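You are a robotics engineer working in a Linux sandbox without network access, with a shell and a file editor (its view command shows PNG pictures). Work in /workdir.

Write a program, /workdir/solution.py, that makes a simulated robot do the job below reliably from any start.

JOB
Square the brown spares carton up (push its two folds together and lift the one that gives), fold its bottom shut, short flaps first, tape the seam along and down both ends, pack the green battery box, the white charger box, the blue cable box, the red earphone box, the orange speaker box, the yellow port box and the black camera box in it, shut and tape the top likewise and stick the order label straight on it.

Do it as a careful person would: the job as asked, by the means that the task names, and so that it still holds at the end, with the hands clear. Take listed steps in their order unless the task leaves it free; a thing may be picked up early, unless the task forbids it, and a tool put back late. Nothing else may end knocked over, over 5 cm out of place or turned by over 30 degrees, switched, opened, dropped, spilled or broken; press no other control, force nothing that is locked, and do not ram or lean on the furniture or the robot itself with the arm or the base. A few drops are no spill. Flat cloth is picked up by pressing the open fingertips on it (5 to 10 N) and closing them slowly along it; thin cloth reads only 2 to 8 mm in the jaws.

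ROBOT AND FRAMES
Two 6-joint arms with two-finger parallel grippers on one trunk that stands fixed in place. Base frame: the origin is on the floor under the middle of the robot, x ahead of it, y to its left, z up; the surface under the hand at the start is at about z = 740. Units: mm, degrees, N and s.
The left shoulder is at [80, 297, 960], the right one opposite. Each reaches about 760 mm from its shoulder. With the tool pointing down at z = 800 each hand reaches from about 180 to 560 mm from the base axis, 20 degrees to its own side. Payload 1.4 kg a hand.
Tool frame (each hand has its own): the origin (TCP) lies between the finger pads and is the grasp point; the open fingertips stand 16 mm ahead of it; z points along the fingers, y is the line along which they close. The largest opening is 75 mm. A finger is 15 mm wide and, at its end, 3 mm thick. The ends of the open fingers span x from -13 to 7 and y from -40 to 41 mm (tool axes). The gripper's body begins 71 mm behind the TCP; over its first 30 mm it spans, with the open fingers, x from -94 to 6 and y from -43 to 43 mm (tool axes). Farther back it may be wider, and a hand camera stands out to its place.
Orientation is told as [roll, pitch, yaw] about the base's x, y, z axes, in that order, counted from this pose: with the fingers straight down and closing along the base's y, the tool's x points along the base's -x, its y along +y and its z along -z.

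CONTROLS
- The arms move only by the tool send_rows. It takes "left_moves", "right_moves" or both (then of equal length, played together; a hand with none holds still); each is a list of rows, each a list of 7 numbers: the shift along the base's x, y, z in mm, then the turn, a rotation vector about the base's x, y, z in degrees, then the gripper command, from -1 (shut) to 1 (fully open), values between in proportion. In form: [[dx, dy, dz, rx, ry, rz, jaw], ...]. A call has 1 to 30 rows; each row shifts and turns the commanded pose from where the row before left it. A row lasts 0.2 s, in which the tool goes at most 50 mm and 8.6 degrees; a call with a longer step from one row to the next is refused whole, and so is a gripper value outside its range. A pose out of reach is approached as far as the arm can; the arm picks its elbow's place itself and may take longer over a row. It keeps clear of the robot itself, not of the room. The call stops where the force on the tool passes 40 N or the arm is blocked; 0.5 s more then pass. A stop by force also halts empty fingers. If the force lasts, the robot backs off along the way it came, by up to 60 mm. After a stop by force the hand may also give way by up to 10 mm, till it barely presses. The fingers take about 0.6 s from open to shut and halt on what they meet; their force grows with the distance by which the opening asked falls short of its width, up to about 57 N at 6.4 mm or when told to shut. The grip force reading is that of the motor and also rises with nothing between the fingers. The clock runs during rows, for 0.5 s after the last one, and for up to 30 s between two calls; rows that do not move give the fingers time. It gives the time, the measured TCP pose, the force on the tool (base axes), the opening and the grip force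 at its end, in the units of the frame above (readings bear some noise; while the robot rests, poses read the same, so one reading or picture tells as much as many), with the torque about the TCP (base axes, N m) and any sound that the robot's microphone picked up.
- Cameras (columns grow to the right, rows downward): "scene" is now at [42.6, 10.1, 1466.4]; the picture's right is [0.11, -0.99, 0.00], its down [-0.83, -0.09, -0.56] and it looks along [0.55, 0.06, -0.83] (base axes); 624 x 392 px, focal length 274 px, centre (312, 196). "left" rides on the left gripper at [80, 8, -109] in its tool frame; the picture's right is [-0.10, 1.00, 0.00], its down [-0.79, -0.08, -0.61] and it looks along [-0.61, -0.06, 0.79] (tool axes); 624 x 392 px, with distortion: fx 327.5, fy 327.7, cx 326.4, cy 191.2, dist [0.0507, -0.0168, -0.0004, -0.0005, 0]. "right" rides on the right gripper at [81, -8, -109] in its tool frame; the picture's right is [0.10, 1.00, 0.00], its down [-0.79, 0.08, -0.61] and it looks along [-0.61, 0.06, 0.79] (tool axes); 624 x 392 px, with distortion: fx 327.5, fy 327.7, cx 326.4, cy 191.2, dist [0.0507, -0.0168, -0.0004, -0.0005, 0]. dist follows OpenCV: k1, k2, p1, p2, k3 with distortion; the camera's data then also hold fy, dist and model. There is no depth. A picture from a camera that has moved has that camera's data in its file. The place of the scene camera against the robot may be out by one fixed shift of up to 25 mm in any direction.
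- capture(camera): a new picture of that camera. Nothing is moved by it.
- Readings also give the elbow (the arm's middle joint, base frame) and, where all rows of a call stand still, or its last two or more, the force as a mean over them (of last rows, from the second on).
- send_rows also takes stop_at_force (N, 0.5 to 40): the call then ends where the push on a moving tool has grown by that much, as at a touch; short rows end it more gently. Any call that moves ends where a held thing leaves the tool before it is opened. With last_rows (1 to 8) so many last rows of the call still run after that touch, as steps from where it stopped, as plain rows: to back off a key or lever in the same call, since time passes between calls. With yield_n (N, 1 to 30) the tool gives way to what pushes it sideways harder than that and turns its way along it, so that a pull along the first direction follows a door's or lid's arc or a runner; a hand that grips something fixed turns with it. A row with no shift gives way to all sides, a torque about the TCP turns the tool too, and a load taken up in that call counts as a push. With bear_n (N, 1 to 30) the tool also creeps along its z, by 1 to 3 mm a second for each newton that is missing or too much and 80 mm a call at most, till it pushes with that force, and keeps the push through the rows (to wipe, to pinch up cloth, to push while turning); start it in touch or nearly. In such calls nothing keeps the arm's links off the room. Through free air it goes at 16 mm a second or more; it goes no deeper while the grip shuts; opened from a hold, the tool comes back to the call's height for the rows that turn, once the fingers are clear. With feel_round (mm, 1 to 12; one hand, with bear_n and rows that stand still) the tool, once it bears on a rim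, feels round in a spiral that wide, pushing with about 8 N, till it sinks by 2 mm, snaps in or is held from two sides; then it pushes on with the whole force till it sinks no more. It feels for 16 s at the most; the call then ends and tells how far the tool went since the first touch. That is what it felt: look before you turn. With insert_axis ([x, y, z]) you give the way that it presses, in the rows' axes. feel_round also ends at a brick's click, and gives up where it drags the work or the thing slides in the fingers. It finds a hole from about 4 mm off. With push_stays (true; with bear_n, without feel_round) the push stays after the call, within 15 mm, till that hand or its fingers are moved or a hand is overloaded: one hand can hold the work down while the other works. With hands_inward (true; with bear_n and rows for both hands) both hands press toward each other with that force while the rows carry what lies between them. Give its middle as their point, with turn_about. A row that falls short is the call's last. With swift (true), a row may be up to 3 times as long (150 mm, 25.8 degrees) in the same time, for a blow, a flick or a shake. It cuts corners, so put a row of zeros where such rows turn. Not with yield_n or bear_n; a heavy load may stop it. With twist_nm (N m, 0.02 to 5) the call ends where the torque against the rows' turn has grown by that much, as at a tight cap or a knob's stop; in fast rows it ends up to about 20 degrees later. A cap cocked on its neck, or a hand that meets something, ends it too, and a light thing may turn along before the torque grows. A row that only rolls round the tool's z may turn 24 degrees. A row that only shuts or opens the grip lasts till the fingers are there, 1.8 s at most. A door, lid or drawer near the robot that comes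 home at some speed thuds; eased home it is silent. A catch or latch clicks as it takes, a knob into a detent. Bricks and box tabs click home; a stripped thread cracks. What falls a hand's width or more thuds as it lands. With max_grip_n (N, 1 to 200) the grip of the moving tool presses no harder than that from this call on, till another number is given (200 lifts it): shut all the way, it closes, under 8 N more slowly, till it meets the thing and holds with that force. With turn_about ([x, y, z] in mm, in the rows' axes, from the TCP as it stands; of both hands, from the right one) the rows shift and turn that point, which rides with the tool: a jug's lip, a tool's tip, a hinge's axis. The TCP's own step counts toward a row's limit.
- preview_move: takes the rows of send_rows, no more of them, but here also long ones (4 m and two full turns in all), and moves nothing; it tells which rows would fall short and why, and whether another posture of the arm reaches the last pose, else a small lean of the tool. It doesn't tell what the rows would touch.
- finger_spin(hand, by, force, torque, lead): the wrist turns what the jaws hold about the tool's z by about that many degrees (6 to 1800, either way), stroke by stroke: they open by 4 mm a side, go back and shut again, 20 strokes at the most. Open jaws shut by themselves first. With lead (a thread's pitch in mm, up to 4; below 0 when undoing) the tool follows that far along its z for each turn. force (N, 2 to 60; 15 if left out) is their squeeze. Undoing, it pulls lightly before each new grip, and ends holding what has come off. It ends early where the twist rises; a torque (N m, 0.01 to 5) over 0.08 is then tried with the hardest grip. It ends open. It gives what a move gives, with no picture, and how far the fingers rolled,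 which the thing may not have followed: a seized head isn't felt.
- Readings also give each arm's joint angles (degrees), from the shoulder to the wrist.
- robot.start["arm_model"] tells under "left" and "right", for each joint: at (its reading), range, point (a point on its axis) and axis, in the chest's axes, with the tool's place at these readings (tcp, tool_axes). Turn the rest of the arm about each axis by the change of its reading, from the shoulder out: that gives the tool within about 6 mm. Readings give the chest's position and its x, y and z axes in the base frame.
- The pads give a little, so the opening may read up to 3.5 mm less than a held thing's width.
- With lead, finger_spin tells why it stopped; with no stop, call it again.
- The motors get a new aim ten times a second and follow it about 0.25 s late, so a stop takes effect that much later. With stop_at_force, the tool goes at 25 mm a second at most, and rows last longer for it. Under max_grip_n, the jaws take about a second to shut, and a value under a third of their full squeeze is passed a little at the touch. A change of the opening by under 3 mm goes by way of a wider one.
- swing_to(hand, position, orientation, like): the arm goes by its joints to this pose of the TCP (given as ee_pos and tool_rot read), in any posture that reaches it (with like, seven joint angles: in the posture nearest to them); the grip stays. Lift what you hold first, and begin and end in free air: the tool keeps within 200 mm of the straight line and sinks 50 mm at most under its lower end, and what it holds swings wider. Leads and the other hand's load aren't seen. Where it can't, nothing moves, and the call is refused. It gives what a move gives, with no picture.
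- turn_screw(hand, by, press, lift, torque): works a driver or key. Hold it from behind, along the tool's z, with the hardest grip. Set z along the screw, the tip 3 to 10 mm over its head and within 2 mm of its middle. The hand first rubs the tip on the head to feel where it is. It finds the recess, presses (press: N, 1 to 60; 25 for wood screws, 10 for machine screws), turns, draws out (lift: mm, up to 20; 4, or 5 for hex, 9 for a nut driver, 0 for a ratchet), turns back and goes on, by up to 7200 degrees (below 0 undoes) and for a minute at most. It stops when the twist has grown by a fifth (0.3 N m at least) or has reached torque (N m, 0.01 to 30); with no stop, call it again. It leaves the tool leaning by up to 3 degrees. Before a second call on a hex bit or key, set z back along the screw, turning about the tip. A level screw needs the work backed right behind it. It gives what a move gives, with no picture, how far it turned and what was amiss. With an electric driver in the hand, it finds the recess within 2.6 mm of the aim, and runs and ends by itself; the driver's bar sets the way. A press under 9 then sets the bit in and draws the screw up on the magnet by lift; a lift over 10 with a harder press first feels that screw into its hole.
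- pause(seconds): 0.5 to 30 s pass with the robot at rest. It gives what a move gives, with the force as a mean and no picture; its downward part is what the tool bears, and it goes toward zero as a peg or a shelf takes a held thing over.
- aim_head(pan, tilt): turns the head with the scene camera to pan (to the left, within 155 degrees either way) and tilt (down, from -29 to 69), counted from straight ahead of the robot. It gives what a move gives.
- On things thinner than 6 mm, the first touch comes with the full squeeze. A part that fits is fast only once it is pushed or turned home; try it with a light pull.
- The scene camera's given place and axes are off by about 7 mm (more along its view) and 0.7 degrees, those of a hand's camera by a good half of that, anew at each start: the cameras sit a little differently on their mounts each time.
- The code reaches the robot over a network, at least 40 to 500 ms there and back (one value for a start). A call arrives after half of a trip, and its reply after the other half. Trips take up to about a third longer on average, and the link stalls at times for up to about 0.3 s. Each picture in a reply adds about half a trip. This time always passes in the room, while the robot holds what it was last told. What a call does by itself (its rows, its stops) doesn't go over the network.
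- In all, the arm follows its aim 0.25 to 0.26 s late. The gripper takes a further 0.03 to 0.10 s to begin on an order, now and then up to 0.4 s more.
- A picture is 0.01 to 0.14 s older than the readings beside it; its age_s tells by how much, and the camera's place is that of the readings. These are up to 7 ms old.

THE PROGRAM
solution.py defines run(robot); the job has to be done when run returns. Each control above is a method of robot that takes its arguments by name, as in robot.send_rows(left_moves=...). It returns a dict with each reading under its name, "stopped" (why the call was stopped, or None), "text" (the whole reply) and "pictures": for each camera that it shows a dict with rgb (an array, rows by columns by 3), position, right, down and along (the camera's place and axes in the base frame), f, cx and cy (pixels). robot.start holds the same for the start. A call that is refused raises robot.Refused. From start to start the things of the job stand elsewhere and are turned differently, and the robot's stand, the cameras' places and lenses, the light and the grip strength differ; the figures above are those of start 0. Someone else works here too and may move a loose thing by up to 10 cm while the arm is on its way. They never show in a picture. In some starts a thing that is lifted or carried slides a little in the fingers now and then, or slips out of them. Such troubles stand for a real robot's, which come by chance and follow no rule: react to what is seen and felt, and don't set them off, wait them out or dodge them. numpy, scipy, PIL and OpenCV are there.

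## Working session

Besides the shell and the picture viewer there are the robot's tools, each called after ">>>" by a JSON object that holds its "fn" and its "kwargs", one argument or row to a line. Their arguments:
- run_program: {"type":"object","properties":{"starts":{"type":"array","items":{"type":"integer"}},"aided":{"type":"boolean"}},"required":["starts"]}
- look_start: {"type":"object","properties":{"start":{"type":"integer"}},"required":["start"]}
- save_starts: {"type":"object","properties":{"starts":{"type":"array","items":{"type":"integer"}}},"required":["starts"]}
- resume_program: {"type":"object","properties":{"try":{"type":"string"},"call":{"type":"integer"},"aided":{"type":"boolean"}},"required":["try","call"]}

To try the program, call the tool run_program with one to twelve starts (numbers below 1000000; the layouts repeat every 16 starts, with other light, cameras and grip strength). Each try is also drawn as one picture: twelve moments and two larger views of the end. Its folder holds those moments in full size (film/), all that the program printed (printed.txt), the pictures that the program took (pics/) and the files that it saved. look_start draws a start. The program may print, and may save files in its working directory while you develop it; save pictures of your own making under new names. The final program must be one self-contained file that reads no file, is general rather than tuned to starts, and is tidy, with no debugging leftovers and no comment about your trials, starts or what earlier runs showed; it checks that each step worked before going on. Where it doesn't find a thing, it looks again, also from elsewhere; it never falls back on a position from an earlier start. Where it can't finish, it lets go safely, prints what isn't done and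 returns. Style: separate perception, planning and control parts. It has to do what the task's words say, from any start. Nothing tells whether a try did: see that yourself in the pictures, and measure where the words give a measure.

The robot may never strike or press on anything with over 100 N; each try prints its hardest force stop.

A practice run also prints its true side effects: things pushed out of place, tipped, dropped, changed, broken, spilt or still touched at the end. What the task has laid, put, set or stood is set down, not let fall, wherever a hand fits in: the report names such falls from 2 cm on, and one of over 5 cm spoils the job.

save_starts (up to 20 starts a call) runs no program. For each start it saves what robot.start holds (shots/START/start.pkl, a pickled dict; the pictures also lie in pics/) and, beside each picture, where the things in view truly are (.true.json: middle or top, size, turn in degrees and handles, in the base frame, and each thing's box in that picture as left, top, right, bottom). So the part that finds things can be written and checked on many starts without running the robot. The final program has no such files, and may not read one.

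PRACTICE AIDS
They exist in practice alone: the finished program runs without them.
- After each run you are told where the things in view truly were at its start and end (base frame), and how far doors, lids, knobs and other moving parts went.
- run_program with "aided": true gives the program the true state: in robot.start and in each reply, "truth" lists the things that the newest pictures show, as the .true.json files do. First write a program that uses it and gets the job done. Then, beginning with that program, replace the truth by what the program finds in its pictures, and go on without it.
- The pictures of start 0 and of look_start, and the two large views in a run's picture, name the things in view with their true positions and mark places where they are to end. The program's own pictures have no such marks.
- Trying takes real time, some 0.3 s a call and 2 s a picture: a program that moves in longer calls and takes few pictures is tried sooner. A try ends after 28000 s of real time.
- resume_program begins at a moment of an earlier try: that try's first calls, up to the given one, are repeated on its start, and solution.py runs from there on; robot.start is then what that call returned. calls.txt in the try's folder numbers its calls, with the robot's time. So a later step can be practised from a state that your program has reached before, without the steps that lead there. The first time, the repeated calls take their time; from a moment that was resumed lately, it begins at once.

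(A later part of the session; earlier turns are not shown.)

View /workdir/pics/o.png

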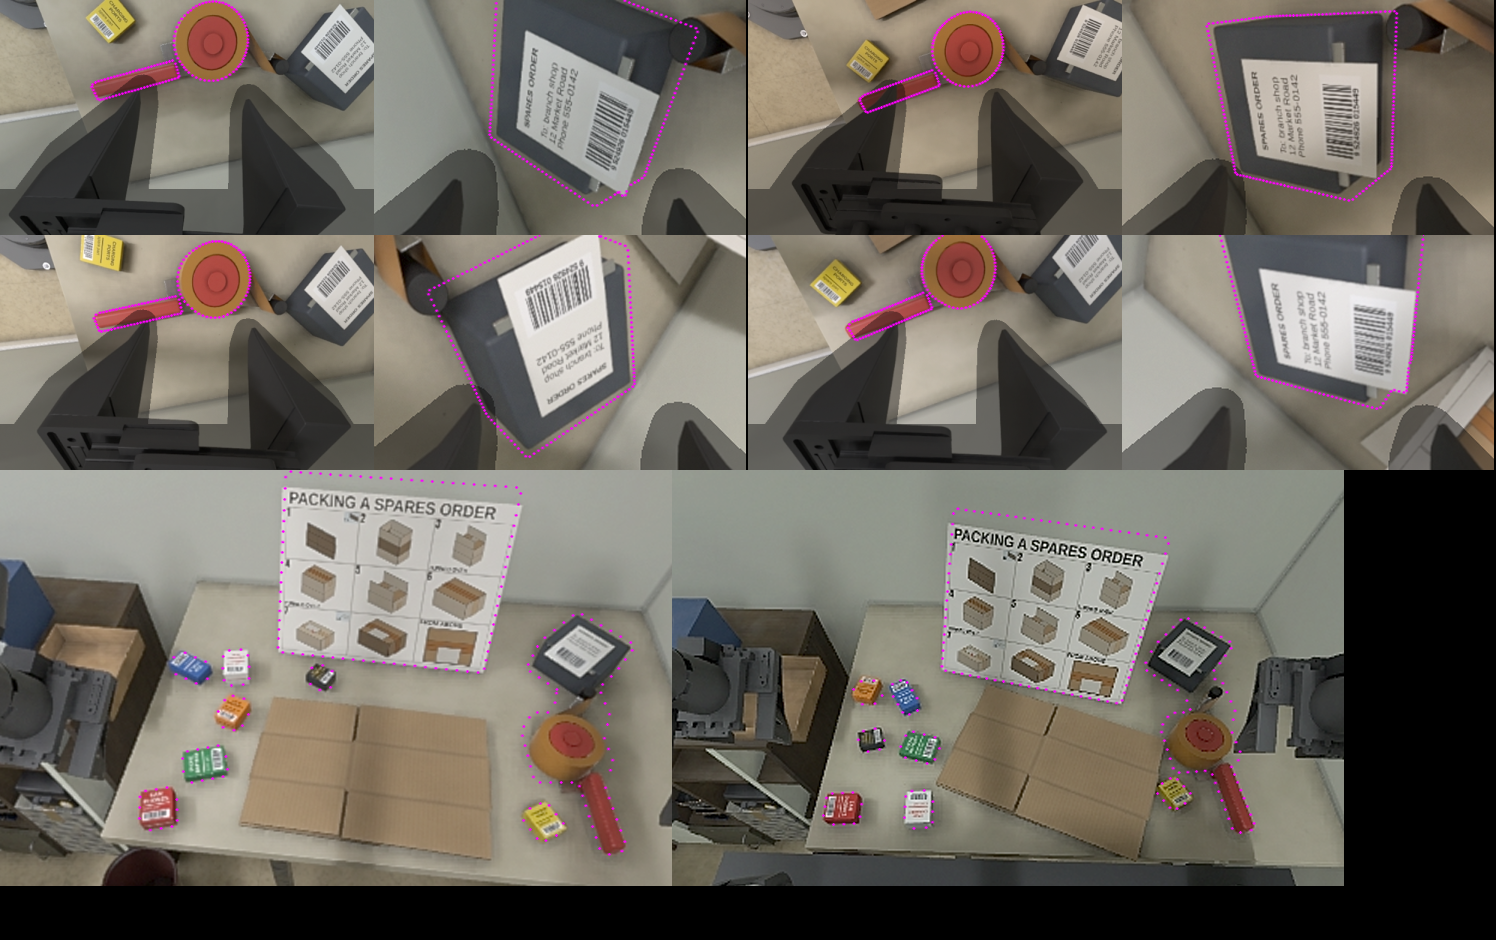

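```bash
cd /workdir; ls; ls p src; wc -l p/* src/*.py | tail -60
```

```text
__pycache__
a1.py
a2.py
a3.py
a4.py
a5.py
a6.py
a7.py
a8.py
a9.py
b1.py
b10.py
b11.py
b2.py
b3.py
b4.py
b5.py
b6.py
b7.py
b8.py
b9.py
fitkin.py
lib.py
mk.sh
mont.py
p
pics
plib.py
runs
shots
solution.py
src
st.py
start0
v.py
p:
a_geometry.py
b_robot.py
c_things.py
d_see.py
e_find.py

src:
aid.py
base0.py
cam.py
carton.py
devlog.py
devutil.py
e1.py
e10.py
e11.py
e12.py
e13.py
e14.py
e15.py
e16.py
e2.py
e3.py
e4.py
e5.py
e6.py
e7.py
e8.py
e9.py
geo.py
gun0.py
hd.py
kin.py
rig.py
sq.py
state.py
t1.py
t2.py
   159 p/a_geometry.py
   121 p/b_robot.py
   133 p/c_things.py
   250 p/d_see.py
   181 p/e_find.py
    24 src/aid.py
    26 src/base0.py
    35 src/cam.py
     7 src/carton.py
    37 src/devlog.py
    53 src/devutil.py
    26 src/e1.py
    10 src/e10.py
    41 src/e11.py
     8 src/e12.py
    24 src/e13.py
    21 src/e14.py
    28 src/e15.py
    27 src/e16.py
    50 src/e2.py
    45 src/e3.py
    20 src/e4.py
    22 src/e5.py
    31 src/e6.py
    25 src/e7.py
    31 src/e8.py
    25 src/e9.py
    44 src/geo.py
     4 src/gun0.py
    49 src/hd.py
   146 src/kin.py
   165 src/rig.py
    35 src/sq.py
     3 src/state.py
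    37 src/t1.py
    33 src/t2.py
  1976 total
```

```bash
cd /workdir; cat p/a_geometry.py p/b_robot.py
```

```text
"""Pack a spares order: square the carton, tape its bottom, pack seven boxes, tape its top and label it.

The parts, in order: geometry, models of the robot and the things, perception, planning, control and
the steps of the job.  Units are mm, degrees and N; poses are in the base frame unless said otherwise.
"""
import itertools
import math
from functools import cached_property, lru_cache, partial

import cv2
import numpy as np
from numpy.lib.stride_tricks import sliding_window_view
from scipy.spatial.transform import Rotation

# ======================================================================================================
# Geometry
# ======================================================================================================

UP = np.array([0.0, 0.0, 1.0])
TOOL_DOWN = np.diag([-1.0, 1.0, -1.0])
CUBE = np.array(list(itertools.product((-1.0, 1.0), repeat=3)))
TABLE = 740.0
SIDE = {"left": 1, "right": -1}
HANDS = tuple(SIDE)


class Failed(Exception):
    """A step that cannot be carried through."""


def vec(*values):
    return np.array(values, float)


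def unit(v):
    v = np.asarray(v, float)
    return v / np.linalg.norm(v, axis=-1, keepdims=True)


def sin(degrees):
    return math.sin(math.radians(degrees))


def cos(degrees):
    return math.cos(math.radians(degrees))


def atan2(y, x):
    return math.degrees(math.atan2(y, x))


def wrap(degrees, period=360.0):
    return (degrees + period / 2) % period - period / 2


def rot_x(a):
    return np.array([[1, 0, 0], [0, cos(a), -sin(a)], [0, sin(a), cos(a)]])


def rot_y(a):
    return np.array([[cos(a), 0, sin(a)], [0, 1, 0], [-sin(a), 0, cos(a)]])


def rot_z(a):
    return np.array([[cos(a), -sin(a), 0], [sin(a), cos(a), 0], [0, 0, 1]])


def from_rotvec(degrees):
    return cv2.Rodrigues(np.radians(np.asarray(degrees, float)))[0]


def to_rotvec(R):
    return np.degrees(Rotation.from_matrix(R).as_rotvec())


def from_rpy(roll, pitch, yaw):
    """Tool axes for an orientation as the robot tells it."""
    return rot_z(yaw) @ rot_y(pitch) @ rot_x(roll) @ TOOL_DOWN


def axes_along(z, x):
    """Axes with the given z, and with x as near as can be to the given one."""
    z = unit(z)
    x = unit(np.asarray(x, float) - z * np.dot(x, z))
    return np.column_stack([x, np.cross(z, x), z])


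class Pose:
    """A rigid frame with origin p and axes R.  Calling it maps points out of the frame."""

    def __init__(self, p=(0, 0, 0), R=None):
        self.p = np.array(p, float)
        self.R = np.eye(3) if R is None else np.array(R, float)

    def __matmul__(self, other):
        return Pose(self.p + self.R @ other.p, self.R @ other.R)

    def __call__(self, points):
        return np.asarray(points, float) @ self.R.T + self.p

    @property
    def yaw(self):
        return atan2(self.R[1, 0], self.R[0, 0])

    def inv(self):
        return Pose(-self.R.T @ self.p, self.R.T)

    def shifted(self, by):
        return Pose(self.p + by, self.R)

    def moved(self, dx, dy, turn):
        """Slid over the table and turned about its own origin."""
        return Pose(self.p + (dx, dy, 0), rot_z(turn) @ self.R)

    def toward(self, other, share):
        turn = to_rotvec(other.R @ self.R.T)
        return Pose(self.p + share * (other.p - self.p), from_rotvec(share * turn) @ self.R)

    def gap(self, other):
        """Distance and angle to another pose."""
        trace = np.trace(other.R @ self.R.T)
        return np.linalg.norm(other.p - self.p), math.degrees(math.acos(min(1.0, max(-1.0, (trace - 1) / 2))))


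def level(x, y, z, yaw=0.0):
    return Pose((x, y, z), rot_z(yaw))


class Block:
    """A cuboid round the origin of its pose."""

    def __init__(self, pose, size):
        self.pose, self.size = pose, np.asarray(size, float)

    @property
    def corners(self):
        return self.pose(CUBE * self.size / 2)

    def distance(self, points):
        beyond = np.abs((points - self.pose.p) @ self.pose.R) - self.size / 2
        return np.linalg.norm(np.maximum(beyond, 0), axis=-1) + np.minimum(beyond.max(-1), 0)


def span(frame, x, y, z):
    """The block that fills the given ranges of a frame."""
    low, high = np.array([x, y, z], float).T
    return Block(frame @ Pose((low + high) / 2), np.abs(high - low))


def clearance(balls, blocks):
    """The least room between balls (rows of x, y, z, radius) and blocks."""
    return min(((block.distance(balls[:, :3]) - balls[:, 3]).min() for block in blocks), default=np.inf)


def between(a, b):
    """The least room between two sets of balls."""
    return (np.linalg.norm(a[:, None, :3] - b[:, :3], axis=-1) - a[:, None, 3] - b[:, 3]).min()


# ======================================================================================================
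# Models of the robot
# ======================================================================================================

TIP = vec(-3, 0, 16)
EYE = vec(80, 0, -109)


def tip_at(point, R, tip=TIP):
    """The tool pose with axes R that has its fingertips at a point."""
    return Pose(np.asarray(point, float) - R @ tip, R)


def finger_corners(jaw, side):
    inner = side * jaw / 2
    outer, root = inner + side * 3, inner + side * 25
    return np.array([(5, inner, 16), (5, outer, 16), (-11, inner, 16), (-11, outer, 16), (7, root, -50),
                     (-30, root, -50), (7, root, -70), (-50, root, -70), (-90, inner, -70), (7, inner, -70)], float)


def hand_balls(jaw):
    """Balls that outline a hand with its camera, in its tool frame."""
    rows = [((-44, 0, -110, 29), (-44, 0, -166, 31), 3), ((20, 0, -95, 8), (80, 0, -118, 20), 4),
            ((-84, -18, -100, 13), (-84, 18, -100, 13), 3)]
    for side in (-1, 1):
        c = np.c_[finger_corners(jaw, side), np.zeros(10)]
        rows += [((-91, side * 34, -80, 10), (1, side * 34, -80, 10), 7),
                 (c[1], c[4], 8), (c[3], c[5], 8), (c[2], c[8], 12), (c[6], c[7], 5)]
    return np.vstack([np.linspace(*row) for row in rows])


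class Kinematics:
    """The six joints of one arm."""

    LOW = vec(-148, -88, 2, -88, 2, -118)
    HIGH = vec(173, 118, 175, 88, 178, 118)
    UPPER, FORE, FORE_BEND, WRIST = 264.0, math.hypot(245, 60), atan2(60, 245), 74.0
    TCP = vec(44.0, 0.0, 166.3)

    def __init__(self, hand):
        self.side = SIDE[hand]
        self.base = vec(60.0, 300.0 * self.side, 960.0)

    def chain(self, q):
        """A point on each joint's axis, these axes, and the tool pose."""
        turn = rot_z(-self.side * q[0])
        shoulder = self.base + turn[:, 0] * 20
        elbow = shoulder + turn @ rot_y(q[1])[:, 2] * self.UPPER
        wrist = elbow + turn @ rot_y(q[1] + q[2] - self.FORE_BEND)[:, 2] * self.FORE
        pitched = turn @ rot_y(q[1] + q[2] + q[3] - 180)
        knuckle = wrist - pitched[:, 2] * self.WRIST
        R = pitched @ rot_x(self.side * (q[4] - 90)) @ rot_z(self.side * q[5]) @ TOOL_DOWN
        points = [self.base, shoulder, elbow, wrist, knuckle, knuckle]
        axes = [-self.side * UP, *[turn[:, 1]] * 3, self.side * pitched[:, 0], -self.side * R[:, 2]]
        return np.array(points), np.array(axes), Pose(knuckle + R @ self.TCP, R)

    def forward(self, q):
        return self.chain(q)[2]

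    def inverse(self, pose):
        """The joint angles for a tool pose, or None if it is too far."""
        knuckle = pose.p - pose.R @ self.TCP - self.base
        heading = atan2(knuckle[1], knuckle[0])
        M = rot_z(-heading) @ pose.R @ TOOL_DOWN
        pitch = atan2(M[0, 2], M[2, 2])
        swing = atan2(-M[1, 2], math.hypot(M[0, 2], M[2, 2]))
        out = math.hypot(knuckle[0], knuckle[1]) - 20 + self.WRIST * sin(pitch)
        up = knuckle[2] + self.WRIST * cos(pitch)
        bend = (out ** 2 + up ** 2 - self.UPPER ** 2 - self.FORE ** 2) / (2 * self.UPPER * self.FORE)
        if abs(bend) > 1:
            return None
        bend = math.degrees(math.acos(bend))
        shoulder = atan2(out, up) - atan2(self.FORE * sin(bend), self.UPPER + self.FORE * cos(bend))
        elbow = bend + self.FORE_BEND
        return vec(-self.side * heading, shoulder, elbow, wrap(pitch + 180 - shoulder - elbow),
                   90 + self.side * swing, self.side * atan2(M[1, 0], M[1, 1]))

    def margin(self, pose):
        """How many degrees the joints have left at a tool pose."""
        q = self.inverse(pose)
        if q is None:
            return -90.0
        return min((q - self.LOW).min(), (self.HIGH - q).min(), (q[2] - self.FORE_BEND - 8) / 2)

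    def balls(self, q, jaw):
        """Balls that outline the forearm, the wrist and the hand."""
        points, axes, tool = self.chain(q)
        hand = hand_balls(jaw)
        elbow, wrist, knuckle = points[2:5]
        links = ((elbow, wrist, 40, 6), (wrist, knuckle + 60 * self.side * axes[4], 30, 3))
        return np.vstack([np.c_[tool(hand[:, :3]), hand[:, 3]]] + [np.linspace((*a, r), (*b, r), n) for a, b, r, n in links])

    def parts(self, q, jaw):
        """Convex bodies that take in all of the arm that may hide something from a camera."""
        points, axes, tool = self.chain(q)
        shoulder, elbow, wrist, knuckle = points[1:5]
        links = ((shoulder, elbow, 45), (elbow, wrist, 45), (wrist, knuckle + 60 * self.side * axes[4], 32))
        hand = (((-100, 12), (-46, 46), (-112, -70)), ((-76, -12), (-32, 32), (-198, -90)), ((0, 98), (-24, 24), (-135, -90)))
        return ([tool(finger_corners(jaw + 4, side) * (1.1, 1, 1) - (0, 2 * side, 0)) for side in (-1, 1)]
                + [span(tool, *ranges).corners for ranges in hand] + [np.vstack([a + CUBE * r, b + CUBE * r]) for a, b, r in links])


class Errors:
    """How an arm and its camera truly lie against what the readings tell.

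    The values are the joints' offsets (6), a shift of the whole arm (3) and the camera's slip on its mount (6).
    """

    SPREAD = vec(0.7, 0.4, 0.4, 2.5, 2.5, 2.5, 6, 6, 1, 4, 4, 5, 0.3, 0.3, 0.3)
    LASH = vec(0.14, 0.02, 0.02, 0.05, 0.2, 0.1)

    def __init__(self, values=np.zeros(15)):
        self.offset, self.shift = values[:6], values[6:9]
        self.slip = Pose(values[9:12], from_rotvec(values[12:]))

    def at(self, q, lead):
        """True minus read joint angles; lead tells which way each joint last moved."""
        pitch = q[1] + q[2] + q[3] - 180
        return self.offset - self.LASH * lead - vec(0, 0, 0, 0.5 * sin(pitch), 0.2 * cos(pitch) * sin(q[4] - 90), 0)
```

```bash
cd /workdir; cat p/c_things.py p/d_see.py
```

```text
# ======================================================================================================
# Models of the things
# ======================================================================================================

class Carton:
    """A tube of four walls with four flaps at either end.

    Its frame sits in the middle of the tube, with x along the long walls and z along the tube.  The flap
    angles (0 straight on, 90 shut) are those of the +z end and then of the -z end, each in the order
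    +x, -x (short flaps), +y, -y (long flaps).  The corner angle is 90 once the tube is square.
    """

    LONG, WIDE, HIGH, CARD, FLAP, SLOT = 240.0, 170.0, 101.0, 3.5, 85.0, 7.0
    FLAT = 2.2

    def __init__(self, pose, corner=90.0, flaps=np.zeros(8)):
        self.pose, self.corner, self.flaps = pose, corner, np.array(flaps, float)

    @classmethod
    def lying(cls, ground, corner, flaps=np.zeros(8)):
        """On one long wall, whose middle is at the frame ground, with the tube along that frame's x."""
        middle = (0, -cls.WIDE / 2 * cos(corner), cls.CARD + cls.WIDE / 2 * sin(corner))
        return cls(ground @ Pose(middle, axes_along((1, 0, 0), (0, 1, 0))), corner, flaps)

    def panels(self):
        """The four walls and then the eight flaps."""
        across = vec(-cos(self.corner), sin(self.corner), 0) * self.WIDE / 2
        along = vec(self.LONG / 2, 0, 0)
        short, long = (self.WIDE, self.HIGH / 2 - self.CARD), (self.LONG, self.HIGH / 2)
        sides = [(along, 90 - self.corner, *short), (-along, 270 - self.corner, *short), (across, 90, *long), (-across, -90, *long)]
        walls, flaps = [], [None] * 8
        for k, (middle, outward, width, hinge) in enumerate(sides):
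            wall = self.pose @ Pose(middle, rot_z(outward))
            walls.append(Block(wall @ Pose((self.CARD / 2, 0, 0)), (self.CARD, width, 2 * hinge)))
            for index, end in ((k, 1), (k + 4, -1)):
                bend = rot_y(-end * self.flaps[index])
                centre = UP * end * hinge + bend @ (self.CARD / 2, 0, end * self.FLAP / 2)
                flaps[index] = Block(wall @ Pose(centre, bend), (self.CARD, width - self.SLOT, self.FLAP))
        return walls + flaps

    def parts(self):
        return [panel.corners for panel in self.panels()]

    def creases(self):
        """The ends of the creases and slots that show on the upper side of the flat carton."""
        panels = self.panels()
        short, long = panels[0], panels[2]
        lines = [wall.pose(wall.size / 2 * [(1, -0.95, end), (1, 0.95, end)]) for wall in (short, long) for end in (-1, 1)]
        return lines + [short.pose(short.size / 2 * [(1, 1, 0.1 * end), (1, 1, 2.7 * end)]) for end in (-1, 1)]


class Box(Block):
    """One of the boxes to be packed, with x along its long side."""

    SIZES = {"green": (72, 54, 18), "white": (62, 46, 34), "blue": (76, 40, 24), "red": (58, 52, 28),
             "orange": (56, 44, 26), "yellow": (52, 42, 20), "black": (48, 38, 22)}

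    def __init__(self, name, pose, size=None):
        super().__init__(pose, self.SIZES[name] if size is None else size)
        self.name = name

    def at(self, pose):
        return Box(self.name, pose, self.size)


class Gun:
    """The tape gun.  Lying on its side, its x runs from the handle to the roller and its z is up."""

    LYING, WEIGHT = 29.0, 4.1
    ROLLER, MASS_CENTRE = vec(140, -57, 0), vec(15, -10, -4)

    @staticmethod
    def blocks(pose):
        """The handle, the roll and the head."""
        return [span(pose, (-155, -27), (-30, -6), (-14, 14)), span(pose, (-21, 87), (-49, 59), (-29, 27)),
                span(pose, (70, 165), (-72, -20), (-29, 29))]

    @classmethod
    def parts(cls, pose):
        """The coloured parts: the handle and the roll."""
        roll = [(33 + 54 * cos(a), 5 + 54 * sin(a), z) for a in range(0, 360, 15) for z in (-24, 24)]
        return [cls.blocks(pose)[0].corners, pose(roll)]


class Label:
    """The order label, with x along it, from the end that stands out of its feeder."""

    SIZE, FEEDER_HIGH = vec(114, 76, 0.4), 75.0

    @classmethod
    def parts(cls, pose):
        return [Block(pose, cls.SIZE).corners]

    @classmethod
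    def feeder(cls, pose):
        return span(pose, (-35, 90), (-62, 62), (-cls.FEEDER_HIGH, -1))


class World:
    """What is known of the work place.  The table's frame is on its top, the board's under the middle of its foot."""

    TABLE_SIZE = vec(650, 1000, 24)

    def __init__(self):
        self.table = self.board = self.gun = self.feeder = self.carton = None
        self.boxes = {}

    @classmethod
    def top(cls, table):
        return Block(table.shifted(-UP * cls.TABLE_SIZE[2] / 2), cls.TABLE_SIZE)

    @staticmethod
    def leaflet(board, high=328):
        return span(board @ Pose(R=rot_y(36)), (0, 4), (-210, 210), (0, high))

    def room(self):
        """All that stands fast, but for the table: the robot's plate and post, the walls and the cupboard."""
        blocks = [span(Pose(), (-100, 162), (-400, 400), (860, 895)), span(Pose(), (-100, -28), (-37, 37), (860, 1500))]
        if self.table is not None:
            blocks += [span(self.table, (-900, 900), (-900, -505), (-700, 1500)), span(self.table, (-150, 900), (520, 1500), (-700, 70)),
                       span(self.table, (-150, 900), (720, 1500), (0, 220)), self.leaflet(self.board)]
        return blocks

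    def obstacles(self, *but):
        """Everything that a hand has to keep clear of, but for the things named."""
        groups = {name: [box] for name, box in self.boxes.items()}
        groups["table"] = [span(Pose(), (0, 1200), (-900, 900), (0, TABLE))] if self.table is None else [self.top(self.table)]
        groups["gun"] = [] if self.gun is None else Gun.blocks(self.gun)
        groups["feeder"] = [] if self.feeder is None else [Label.feeder(self.feeder)]
        groups["carton"] = [] if self.carton is None else self.carton.panels()
        return self.room() + [block for name, blocks in groups.items() if name not in but for block in blocks]


# ======================================================================================================
# Perception: pictures, and fitting models to them
# ======================================================================================================

class Camera:
    """A picture with its lens and its place (x right, y down, z along the view)."""

    def __init__(self, picture):
        self.rgb = picture["rgb"].astype(np.float32)
        self.K = np.array([[picture["f"], 0, picture["cx"] - 0.5], [0, picture.get("fy", picture["f"]), picture["cy"] - 0.5], [0, 0, 1]])
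        self.dist = np.array(picture.get("dist", np.zeros(5)), float)
        self.pose = Pose(picture["position"], axes_along(picture["along"], picture["right"]))
        self.tint = np.zeros(3)
        self.free = np.ones(self.rgb.shape[:2], np.float32)

    @cached_property
    def raw_colour(self):
        r, g, b = np.log(cv2.GaussianBlur(self.rgb, (0, 0), 0.7) + 3).transpose(2, 0, 1)
        return np.dstack([r - g, b - g, (r + g + b) / 3])

    @property
    def colour(self):
        """Redness, blueness and brightness of each pixel, as logarithms, counted from the table's."""
        return self.raw_colour - self.tint.astype(np.float32)

    def ideal(self, points, pose=None):
        """Points as a pinhole of focal length one would show them."""
        local = (pose or self.pose).inv()(points)
        return local[..., :2] / np.maximum(local[..., 2:], 1.0)

    def project(self, points, pose=None):
        xy = self.ideal(points, pose)
        r2 = np.minimum((xy ** 2).sum(-1, keepdims=True), 2.5)
        slant = self.dist[[3, 2]]
        xy = xy * (1 + self.dist[0] * r2 + self.dist[1] * r2 ** 2 + 2 * (xy @ slant)[..., None]) + r2 * slant
        return xy * self.K[[0, 1], [0, 1]] + self.K[:2, 2]

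    def cast(self, points, height):
        """Where the lines of sight through points meet a level plane."""
        rays = points - self.pose.p
        return self.pose.p + rays * (height - self.pose.p[2]) / np.minimum(rays[..., 2:], -1.0)

    def silhouette(self, parts, rim=0):
        """A mask of what convex parts in front of the camera take up, with a rim of so many pixels."""
        mask = np.zeros_like(self.free)
        for part in parts:
            if self.pose.inv()(part)[:, 2].min() > 20:
                hull = cv2.convexHull(np.clip(self.project(part), -3000, 3000).round().astype(np.int32))
                cv2.fillConvexPoly(mask, hull, 1)
                cv2.polylines(mask, [hull], True, 1, 2 * rim + 1)
        return mask

    def colours_at(self, points):
        """The unbalanced colours of those of a grid of points that are in view."""
        pixels = self.project(points)
        return sample(self.raw_colour, pixels)[sample(self.free, pixels) > 0.9]


def sample(image, pixels):
    pixels = pixels.astype(np.float32)
    return cv2.remap(image, pixels[..., 0], pixels[..., 1], cv2.INTER_LINEAR)


def ramp(values, zero, one):
    return np.clip((values - zero) / (one - zero), 0, 1)


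def grid(x, y, z, count=30):
    return np.dstack(np.meshgrid(np.linspace(*x, count), np.linspace(*y, count), [z]))


# Each of the following tells, from 0 to 1, how much each pixel of a picture looks like something.

CARD_COLOUR = vec(0.16, -0.18, -0.3)
HUES = {"red": 7, "blue": 122, "green": 200, "yellow": 275, "orange": 306}


def filled(camera, image, width):
    """With gaps closed that are narrower than so many mm at the table's distance."""
    size = 2 * int(np.clip(width * camera.K[0, 0] / (camera.pose.p[2] - TABLE) / 2, 1, 50)) + 1
    return cv2.morphologyEx(image, cv2.MORPH_CLOSE, np.ones((size, size), np.uint8))


def like_card(camera):
    red, blue, _ = cv2.split(camera.colour)
    return ramp(red - blue, 0.1, 0.27) * ramp(red + 0.35 * blue, 0.0, 0.05) * ramp(blue + 0.3 * red, 0.0, -0.05)


def like_table(camera):
    red, blue, bright = cv2.split(camera.colour)
    return ramp(np.abs(red + 0.15 * blue), 0.04, 0.015) * ramp(np.abs(blue + 0.02), 0.1, 0.06) * ramp(bright, -0.9, -0.6)


def like_paper(camera):
    red, blue, bright = cv2.split(camera.colour)
    return filled(camera, ramp(np.abs(red), 0.12, 0.07) * ramp(blue, 0.035, 0.085) * ramp(bright, -0.65, -0.35), 30)


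def like_hue(camera, hue):
    red, blue, _ = cv2.split(camera.colour)
    along, across = red * cos(hue) + blue * sin(hue), blue * cos(hue) - red * sin(hue)
    weakest = 0.3 if 260 < hue < 330 else 0.14
    return ramp(along, weakest, weakest + 0.16) * ramp(np.abs(across) - 0.2 * along, 0.09, 0.03)


def like_gun(camera):
    return filled(camera, np.maximum(like_hue(camera, 0), like_hue(camera, 310)), 12)


def like_box(camera, name):
    if name == "white":
        return like_paper(camera)
    if name in HUES:
        return filled(camera, like_hue(camera, HUES[name]), 25)
    red, blue, bright = cv2.split(camera.colour)
    dark = ramp(np.minimum(filled(camera, bright, 80), 0.1) - bright, 0.25, 0.55)
    return filled(camera, dark * ramp(np.abs(red), 0.14, 0.09) * ramp(np.abs(blue), 0.4, 0.25), 25)


def search(camera, likeness, model, pose, reach, turns, step):
    """Slide and turn a model until its outline best covers what looks like it.

    model(pose) gives convex parts.  Returns the score (1 at best) and the pose.
    """
    height = pose.p[2]
    outlines = [[camera.cast(part, height)[:, :2] - pose.p[:2] for part in model(pose.moved(0, 0, turn))] for turn in turns]
    rim = 4
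    half = int(max(np.abs(part).max() for parts in outlines for part in parts) / step) + rim + 1
    slide = int(reach / step)
    line = np.arange(-half - slide, half + slide + 1) * step
    pixels = camera.project(pose.p + np.dstack([*np.meshgrid(line, line), np.zeros((len(line),) * 2)]))
    evidence = sample((2 * likeness - 1) * camera.free, pixels)
    best = (-np.inf, pose)
    for turn, parts in zip(turns, outlines):
        inside = np.zeros((2 * half + 1,) * 2, np.uint8)
        for part in parts:
            cv2.fillConvexPoly(inside, cv2.convexHull(np.int32((part / step + half) * 16)), 1, shift=4)
        around = cv2.dilate(inside, cv2.getStructuringElement(cv2.MORPH_ELLIPSE, (2 * rim + 1,) * 2)) - inside
        template = 0.7 * inside / inside.sum() - 0.3 * around / around.sum()
        _, score, _, at = cv2.minMaxLoc(cv2.matchTemplate(evidence, template.astype(np.float32), cv2.TM_CCORR))
        if score > best[0]:
            best = (score, pose.moved((at[0] - slide) * step, (at[1] - slide) * step, turn))
    return best


class Outline:
    """Points along a model's outline in one picture, each paired with the nearest matching border there."""

    def __init__(self, camera, likeness, parts, reach):
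        self.camera = camera
        corners = np.vstack(parts)
        ends, share = self.rim_points(camera, parts)
        points = corners[ends[:, 0]] + share[:, None] * (corners[ends[:, 1]] - corners[ends[:, 0]])
        pixels = camera.project(points)
        along = unit(camera.project(points + 0.01 * (corners[ends[:, 1]] - corners[ends[:, 0]])) - pixels)
        normals = along[:, ::-1] * (1, -1)
        shift, shown, found = self.borders(camera, likeness, pixels, normals, reach)
        self.shown = shown.sum()
        self.ends, self.share, self.normals = ends[found], share[found, None], normals[found]
        self.targets = (pixels + normals * shift[:, None])[found]

    @staticmethod
    def rim_points(camera, parts):
        """Pairs of corners, and shares of the way between them, that lie on the outline of all parts together."""
        flat = camera.ideal(np.vstack(parts)) * camera.K[0, 0]
        firsts = np.cumsum([0] + [len(part) for part in parts])
        hulls = [a + cv2.convexHull(flat[a:b].astype(np.float32), returnPoints=False)[:, 0] for a, b in zip(firsts, firsts[1:])]
        edges = np.vstack([np.c_[hull, np.roll(hull, -1)] for hull in hulls])
        runs = flat[edges[:, 1]] - flat[edges[:, 0]]
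        outward = unit(runs + 1e-9)[:, ::-1] * (1, -1)
        spacing = np.clip(np.ptp(flat, axis=0).max() / 50, 2, 12)
        counts = np.minimum(np.linalg.norm(runs, axis=1) // spacing, 80).astype(int)
        edge = np.repeat(np.arange(len(edges)), counts)
        share = np.concatenate([(np.arange(n) + 0.5) / max(n, 1) for n in counts])
        beside = flat[edges[edge, 0]] + share[:, None] * runs[edge] + 0.5 * outward[edge]
        beyond = beside @ outward.T - (flat[edges[:, 0]] * outward).sum(1)
        clear = (np.maximum.reduceat(beyond, np.cumsum([0] + [len(hull) for hull in hulls[:-1]]), axis=1) > 0.4).all(1)
        return edges[edge[clear]], share[clear]

    @staticmethod
    def borders(camera, likeness, pixels, normals, reach):
        """How far out along each normal the border lies, whether that place is in view, and whether one was found."""
        if not len(pixels):
            return np.zeros(0), np.zeros(0, bool), np.zeros(0, bool)
        out = np.arange(-2 * reach - 7, 2 * reach + 8) / 2
        probes = pixels[:, None] + normals[:, None] * out[:, None]
        free = sliding_window_view(sample(camera.free, probes), 15, axis=1).min(-1) > 0.9
        drop = sliding_window_view(sample(likeness, probes), 15, axis=1) @ np.sign(7 - np.arange(15)) / 7 * free
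        best = (drop - 0.15 * np.abs(out[7:-7]) / reach).argmax(1)
        rows = np.arange(len(best))
        rgb = sample(camera.rgb, probes)[rows[:, None], best[:, None] + np.arange(2, 13)]
        contrast = rgb[:, :1] - rgb[:, -1:]
        inside = np.clip(((rgb - rgb[:, -1:]) * contrast).sum(-1) / ((contrast ** 2).sum(-1) + 1e-6), 0, 1)
        return out[best + 7] + (inside.sum(1) - 5.5) / 2, free[:, 2 * reach], drop[rows, best] > 0.35

    def misses(self, corners, pose=None):
        """By how many pixels the outline of a model with these corners misses the borders."""
        a, b = corners[self.ends[:, 0]], corners[self.ends[:, 1]]
        return ((self.camera.project(a + self.share * (b - a), pose) - self.targets) * self.normals).sum(1)


class Creases(Outline):
    """Points along lines, each paired with the nearest dark crease in the picture."""

    @staticmethod
    def rim_points(camera, parts):
        share = np.linspace(0.03, 0.97, 16)
        return np.repeat(np.arange(2 * len(parts)).reshape(-1, 2), len(share), axis=0), np.tile(share, len(parts))

    @staticmethod
    def borders(camera, likeness, pixels, normals, reach):
        out = np.arange(-4 * reach - 24, 4 * reach + 25) / 4
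        probes = pixels[:, None] + normals[:, None] * out[:, None]
        along = normals[:, None, ::-1] * (1, -1)
        bright = np.mean([sample(camera.raw_colour, probes + k * along)[..., 2] for k in (-4, -2, 0, 2, 4)], axis=0)
        shown = (sample(likeness * camera.free, probes) > 0.5).mean(1) > 0.85
        dip = sliding_window_view(bright, 49, axis=1) @ -(np.cos(np.linspace(-np.pi, np.pi, 49)) + 1 / 49) / 12
        best = dip.argmax(1)
        return out[best + 24], shown, shown & (dip.max(1) > 0.025) & (best > 0) & (best < 8 * reach)


def refine(misses, x, spread, scale):
    """Robust least squares for values x that are expected within about their spread of zero."""
    for _ in range(2):
        now = misses(x)
        slopes = np.array([(misses(x + nudge * 1e-3) - now) * 1e3 for nudge in np.diag(spread)])
        weights = 0.25 / (scale ** 2 + now ** 2)
        x = x - spread * np.linalg.solve((slopes * weights) @ slopes.T + np.eye(len(x)), slopes @ (weights * now) + x / spread)
    return x


def fit(cameras, likeness, model, spread, reaches=(8, 4, 3, 2)):
    """Fit the values x of model(x), a list of convex parts, to pictures.

    Returns x and the share of the visible outline that lies on a border of the wanted colour.
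    """
    spread = np.array(spread, float)
    x = np.zeros(len(spread))
    maps = [likeness(camera) for camera in cameras]
    for reach in reaches:
        outlines = [Outline(camera, seen, model(x), reach) for camera, seen in zip(cameras, maps)]

        def misses(values):
            corners = np.vstack(model(values))
            return np.concatenate([outline.misses(corners) for outline in outlines])

        x = refine(misses, x, spread, max(reach / 4, 0.6))
    return x, (np.abs(misses(x)) < 1.5).sum() / max(sum(outline.shown for outline in outlines), 10)
```

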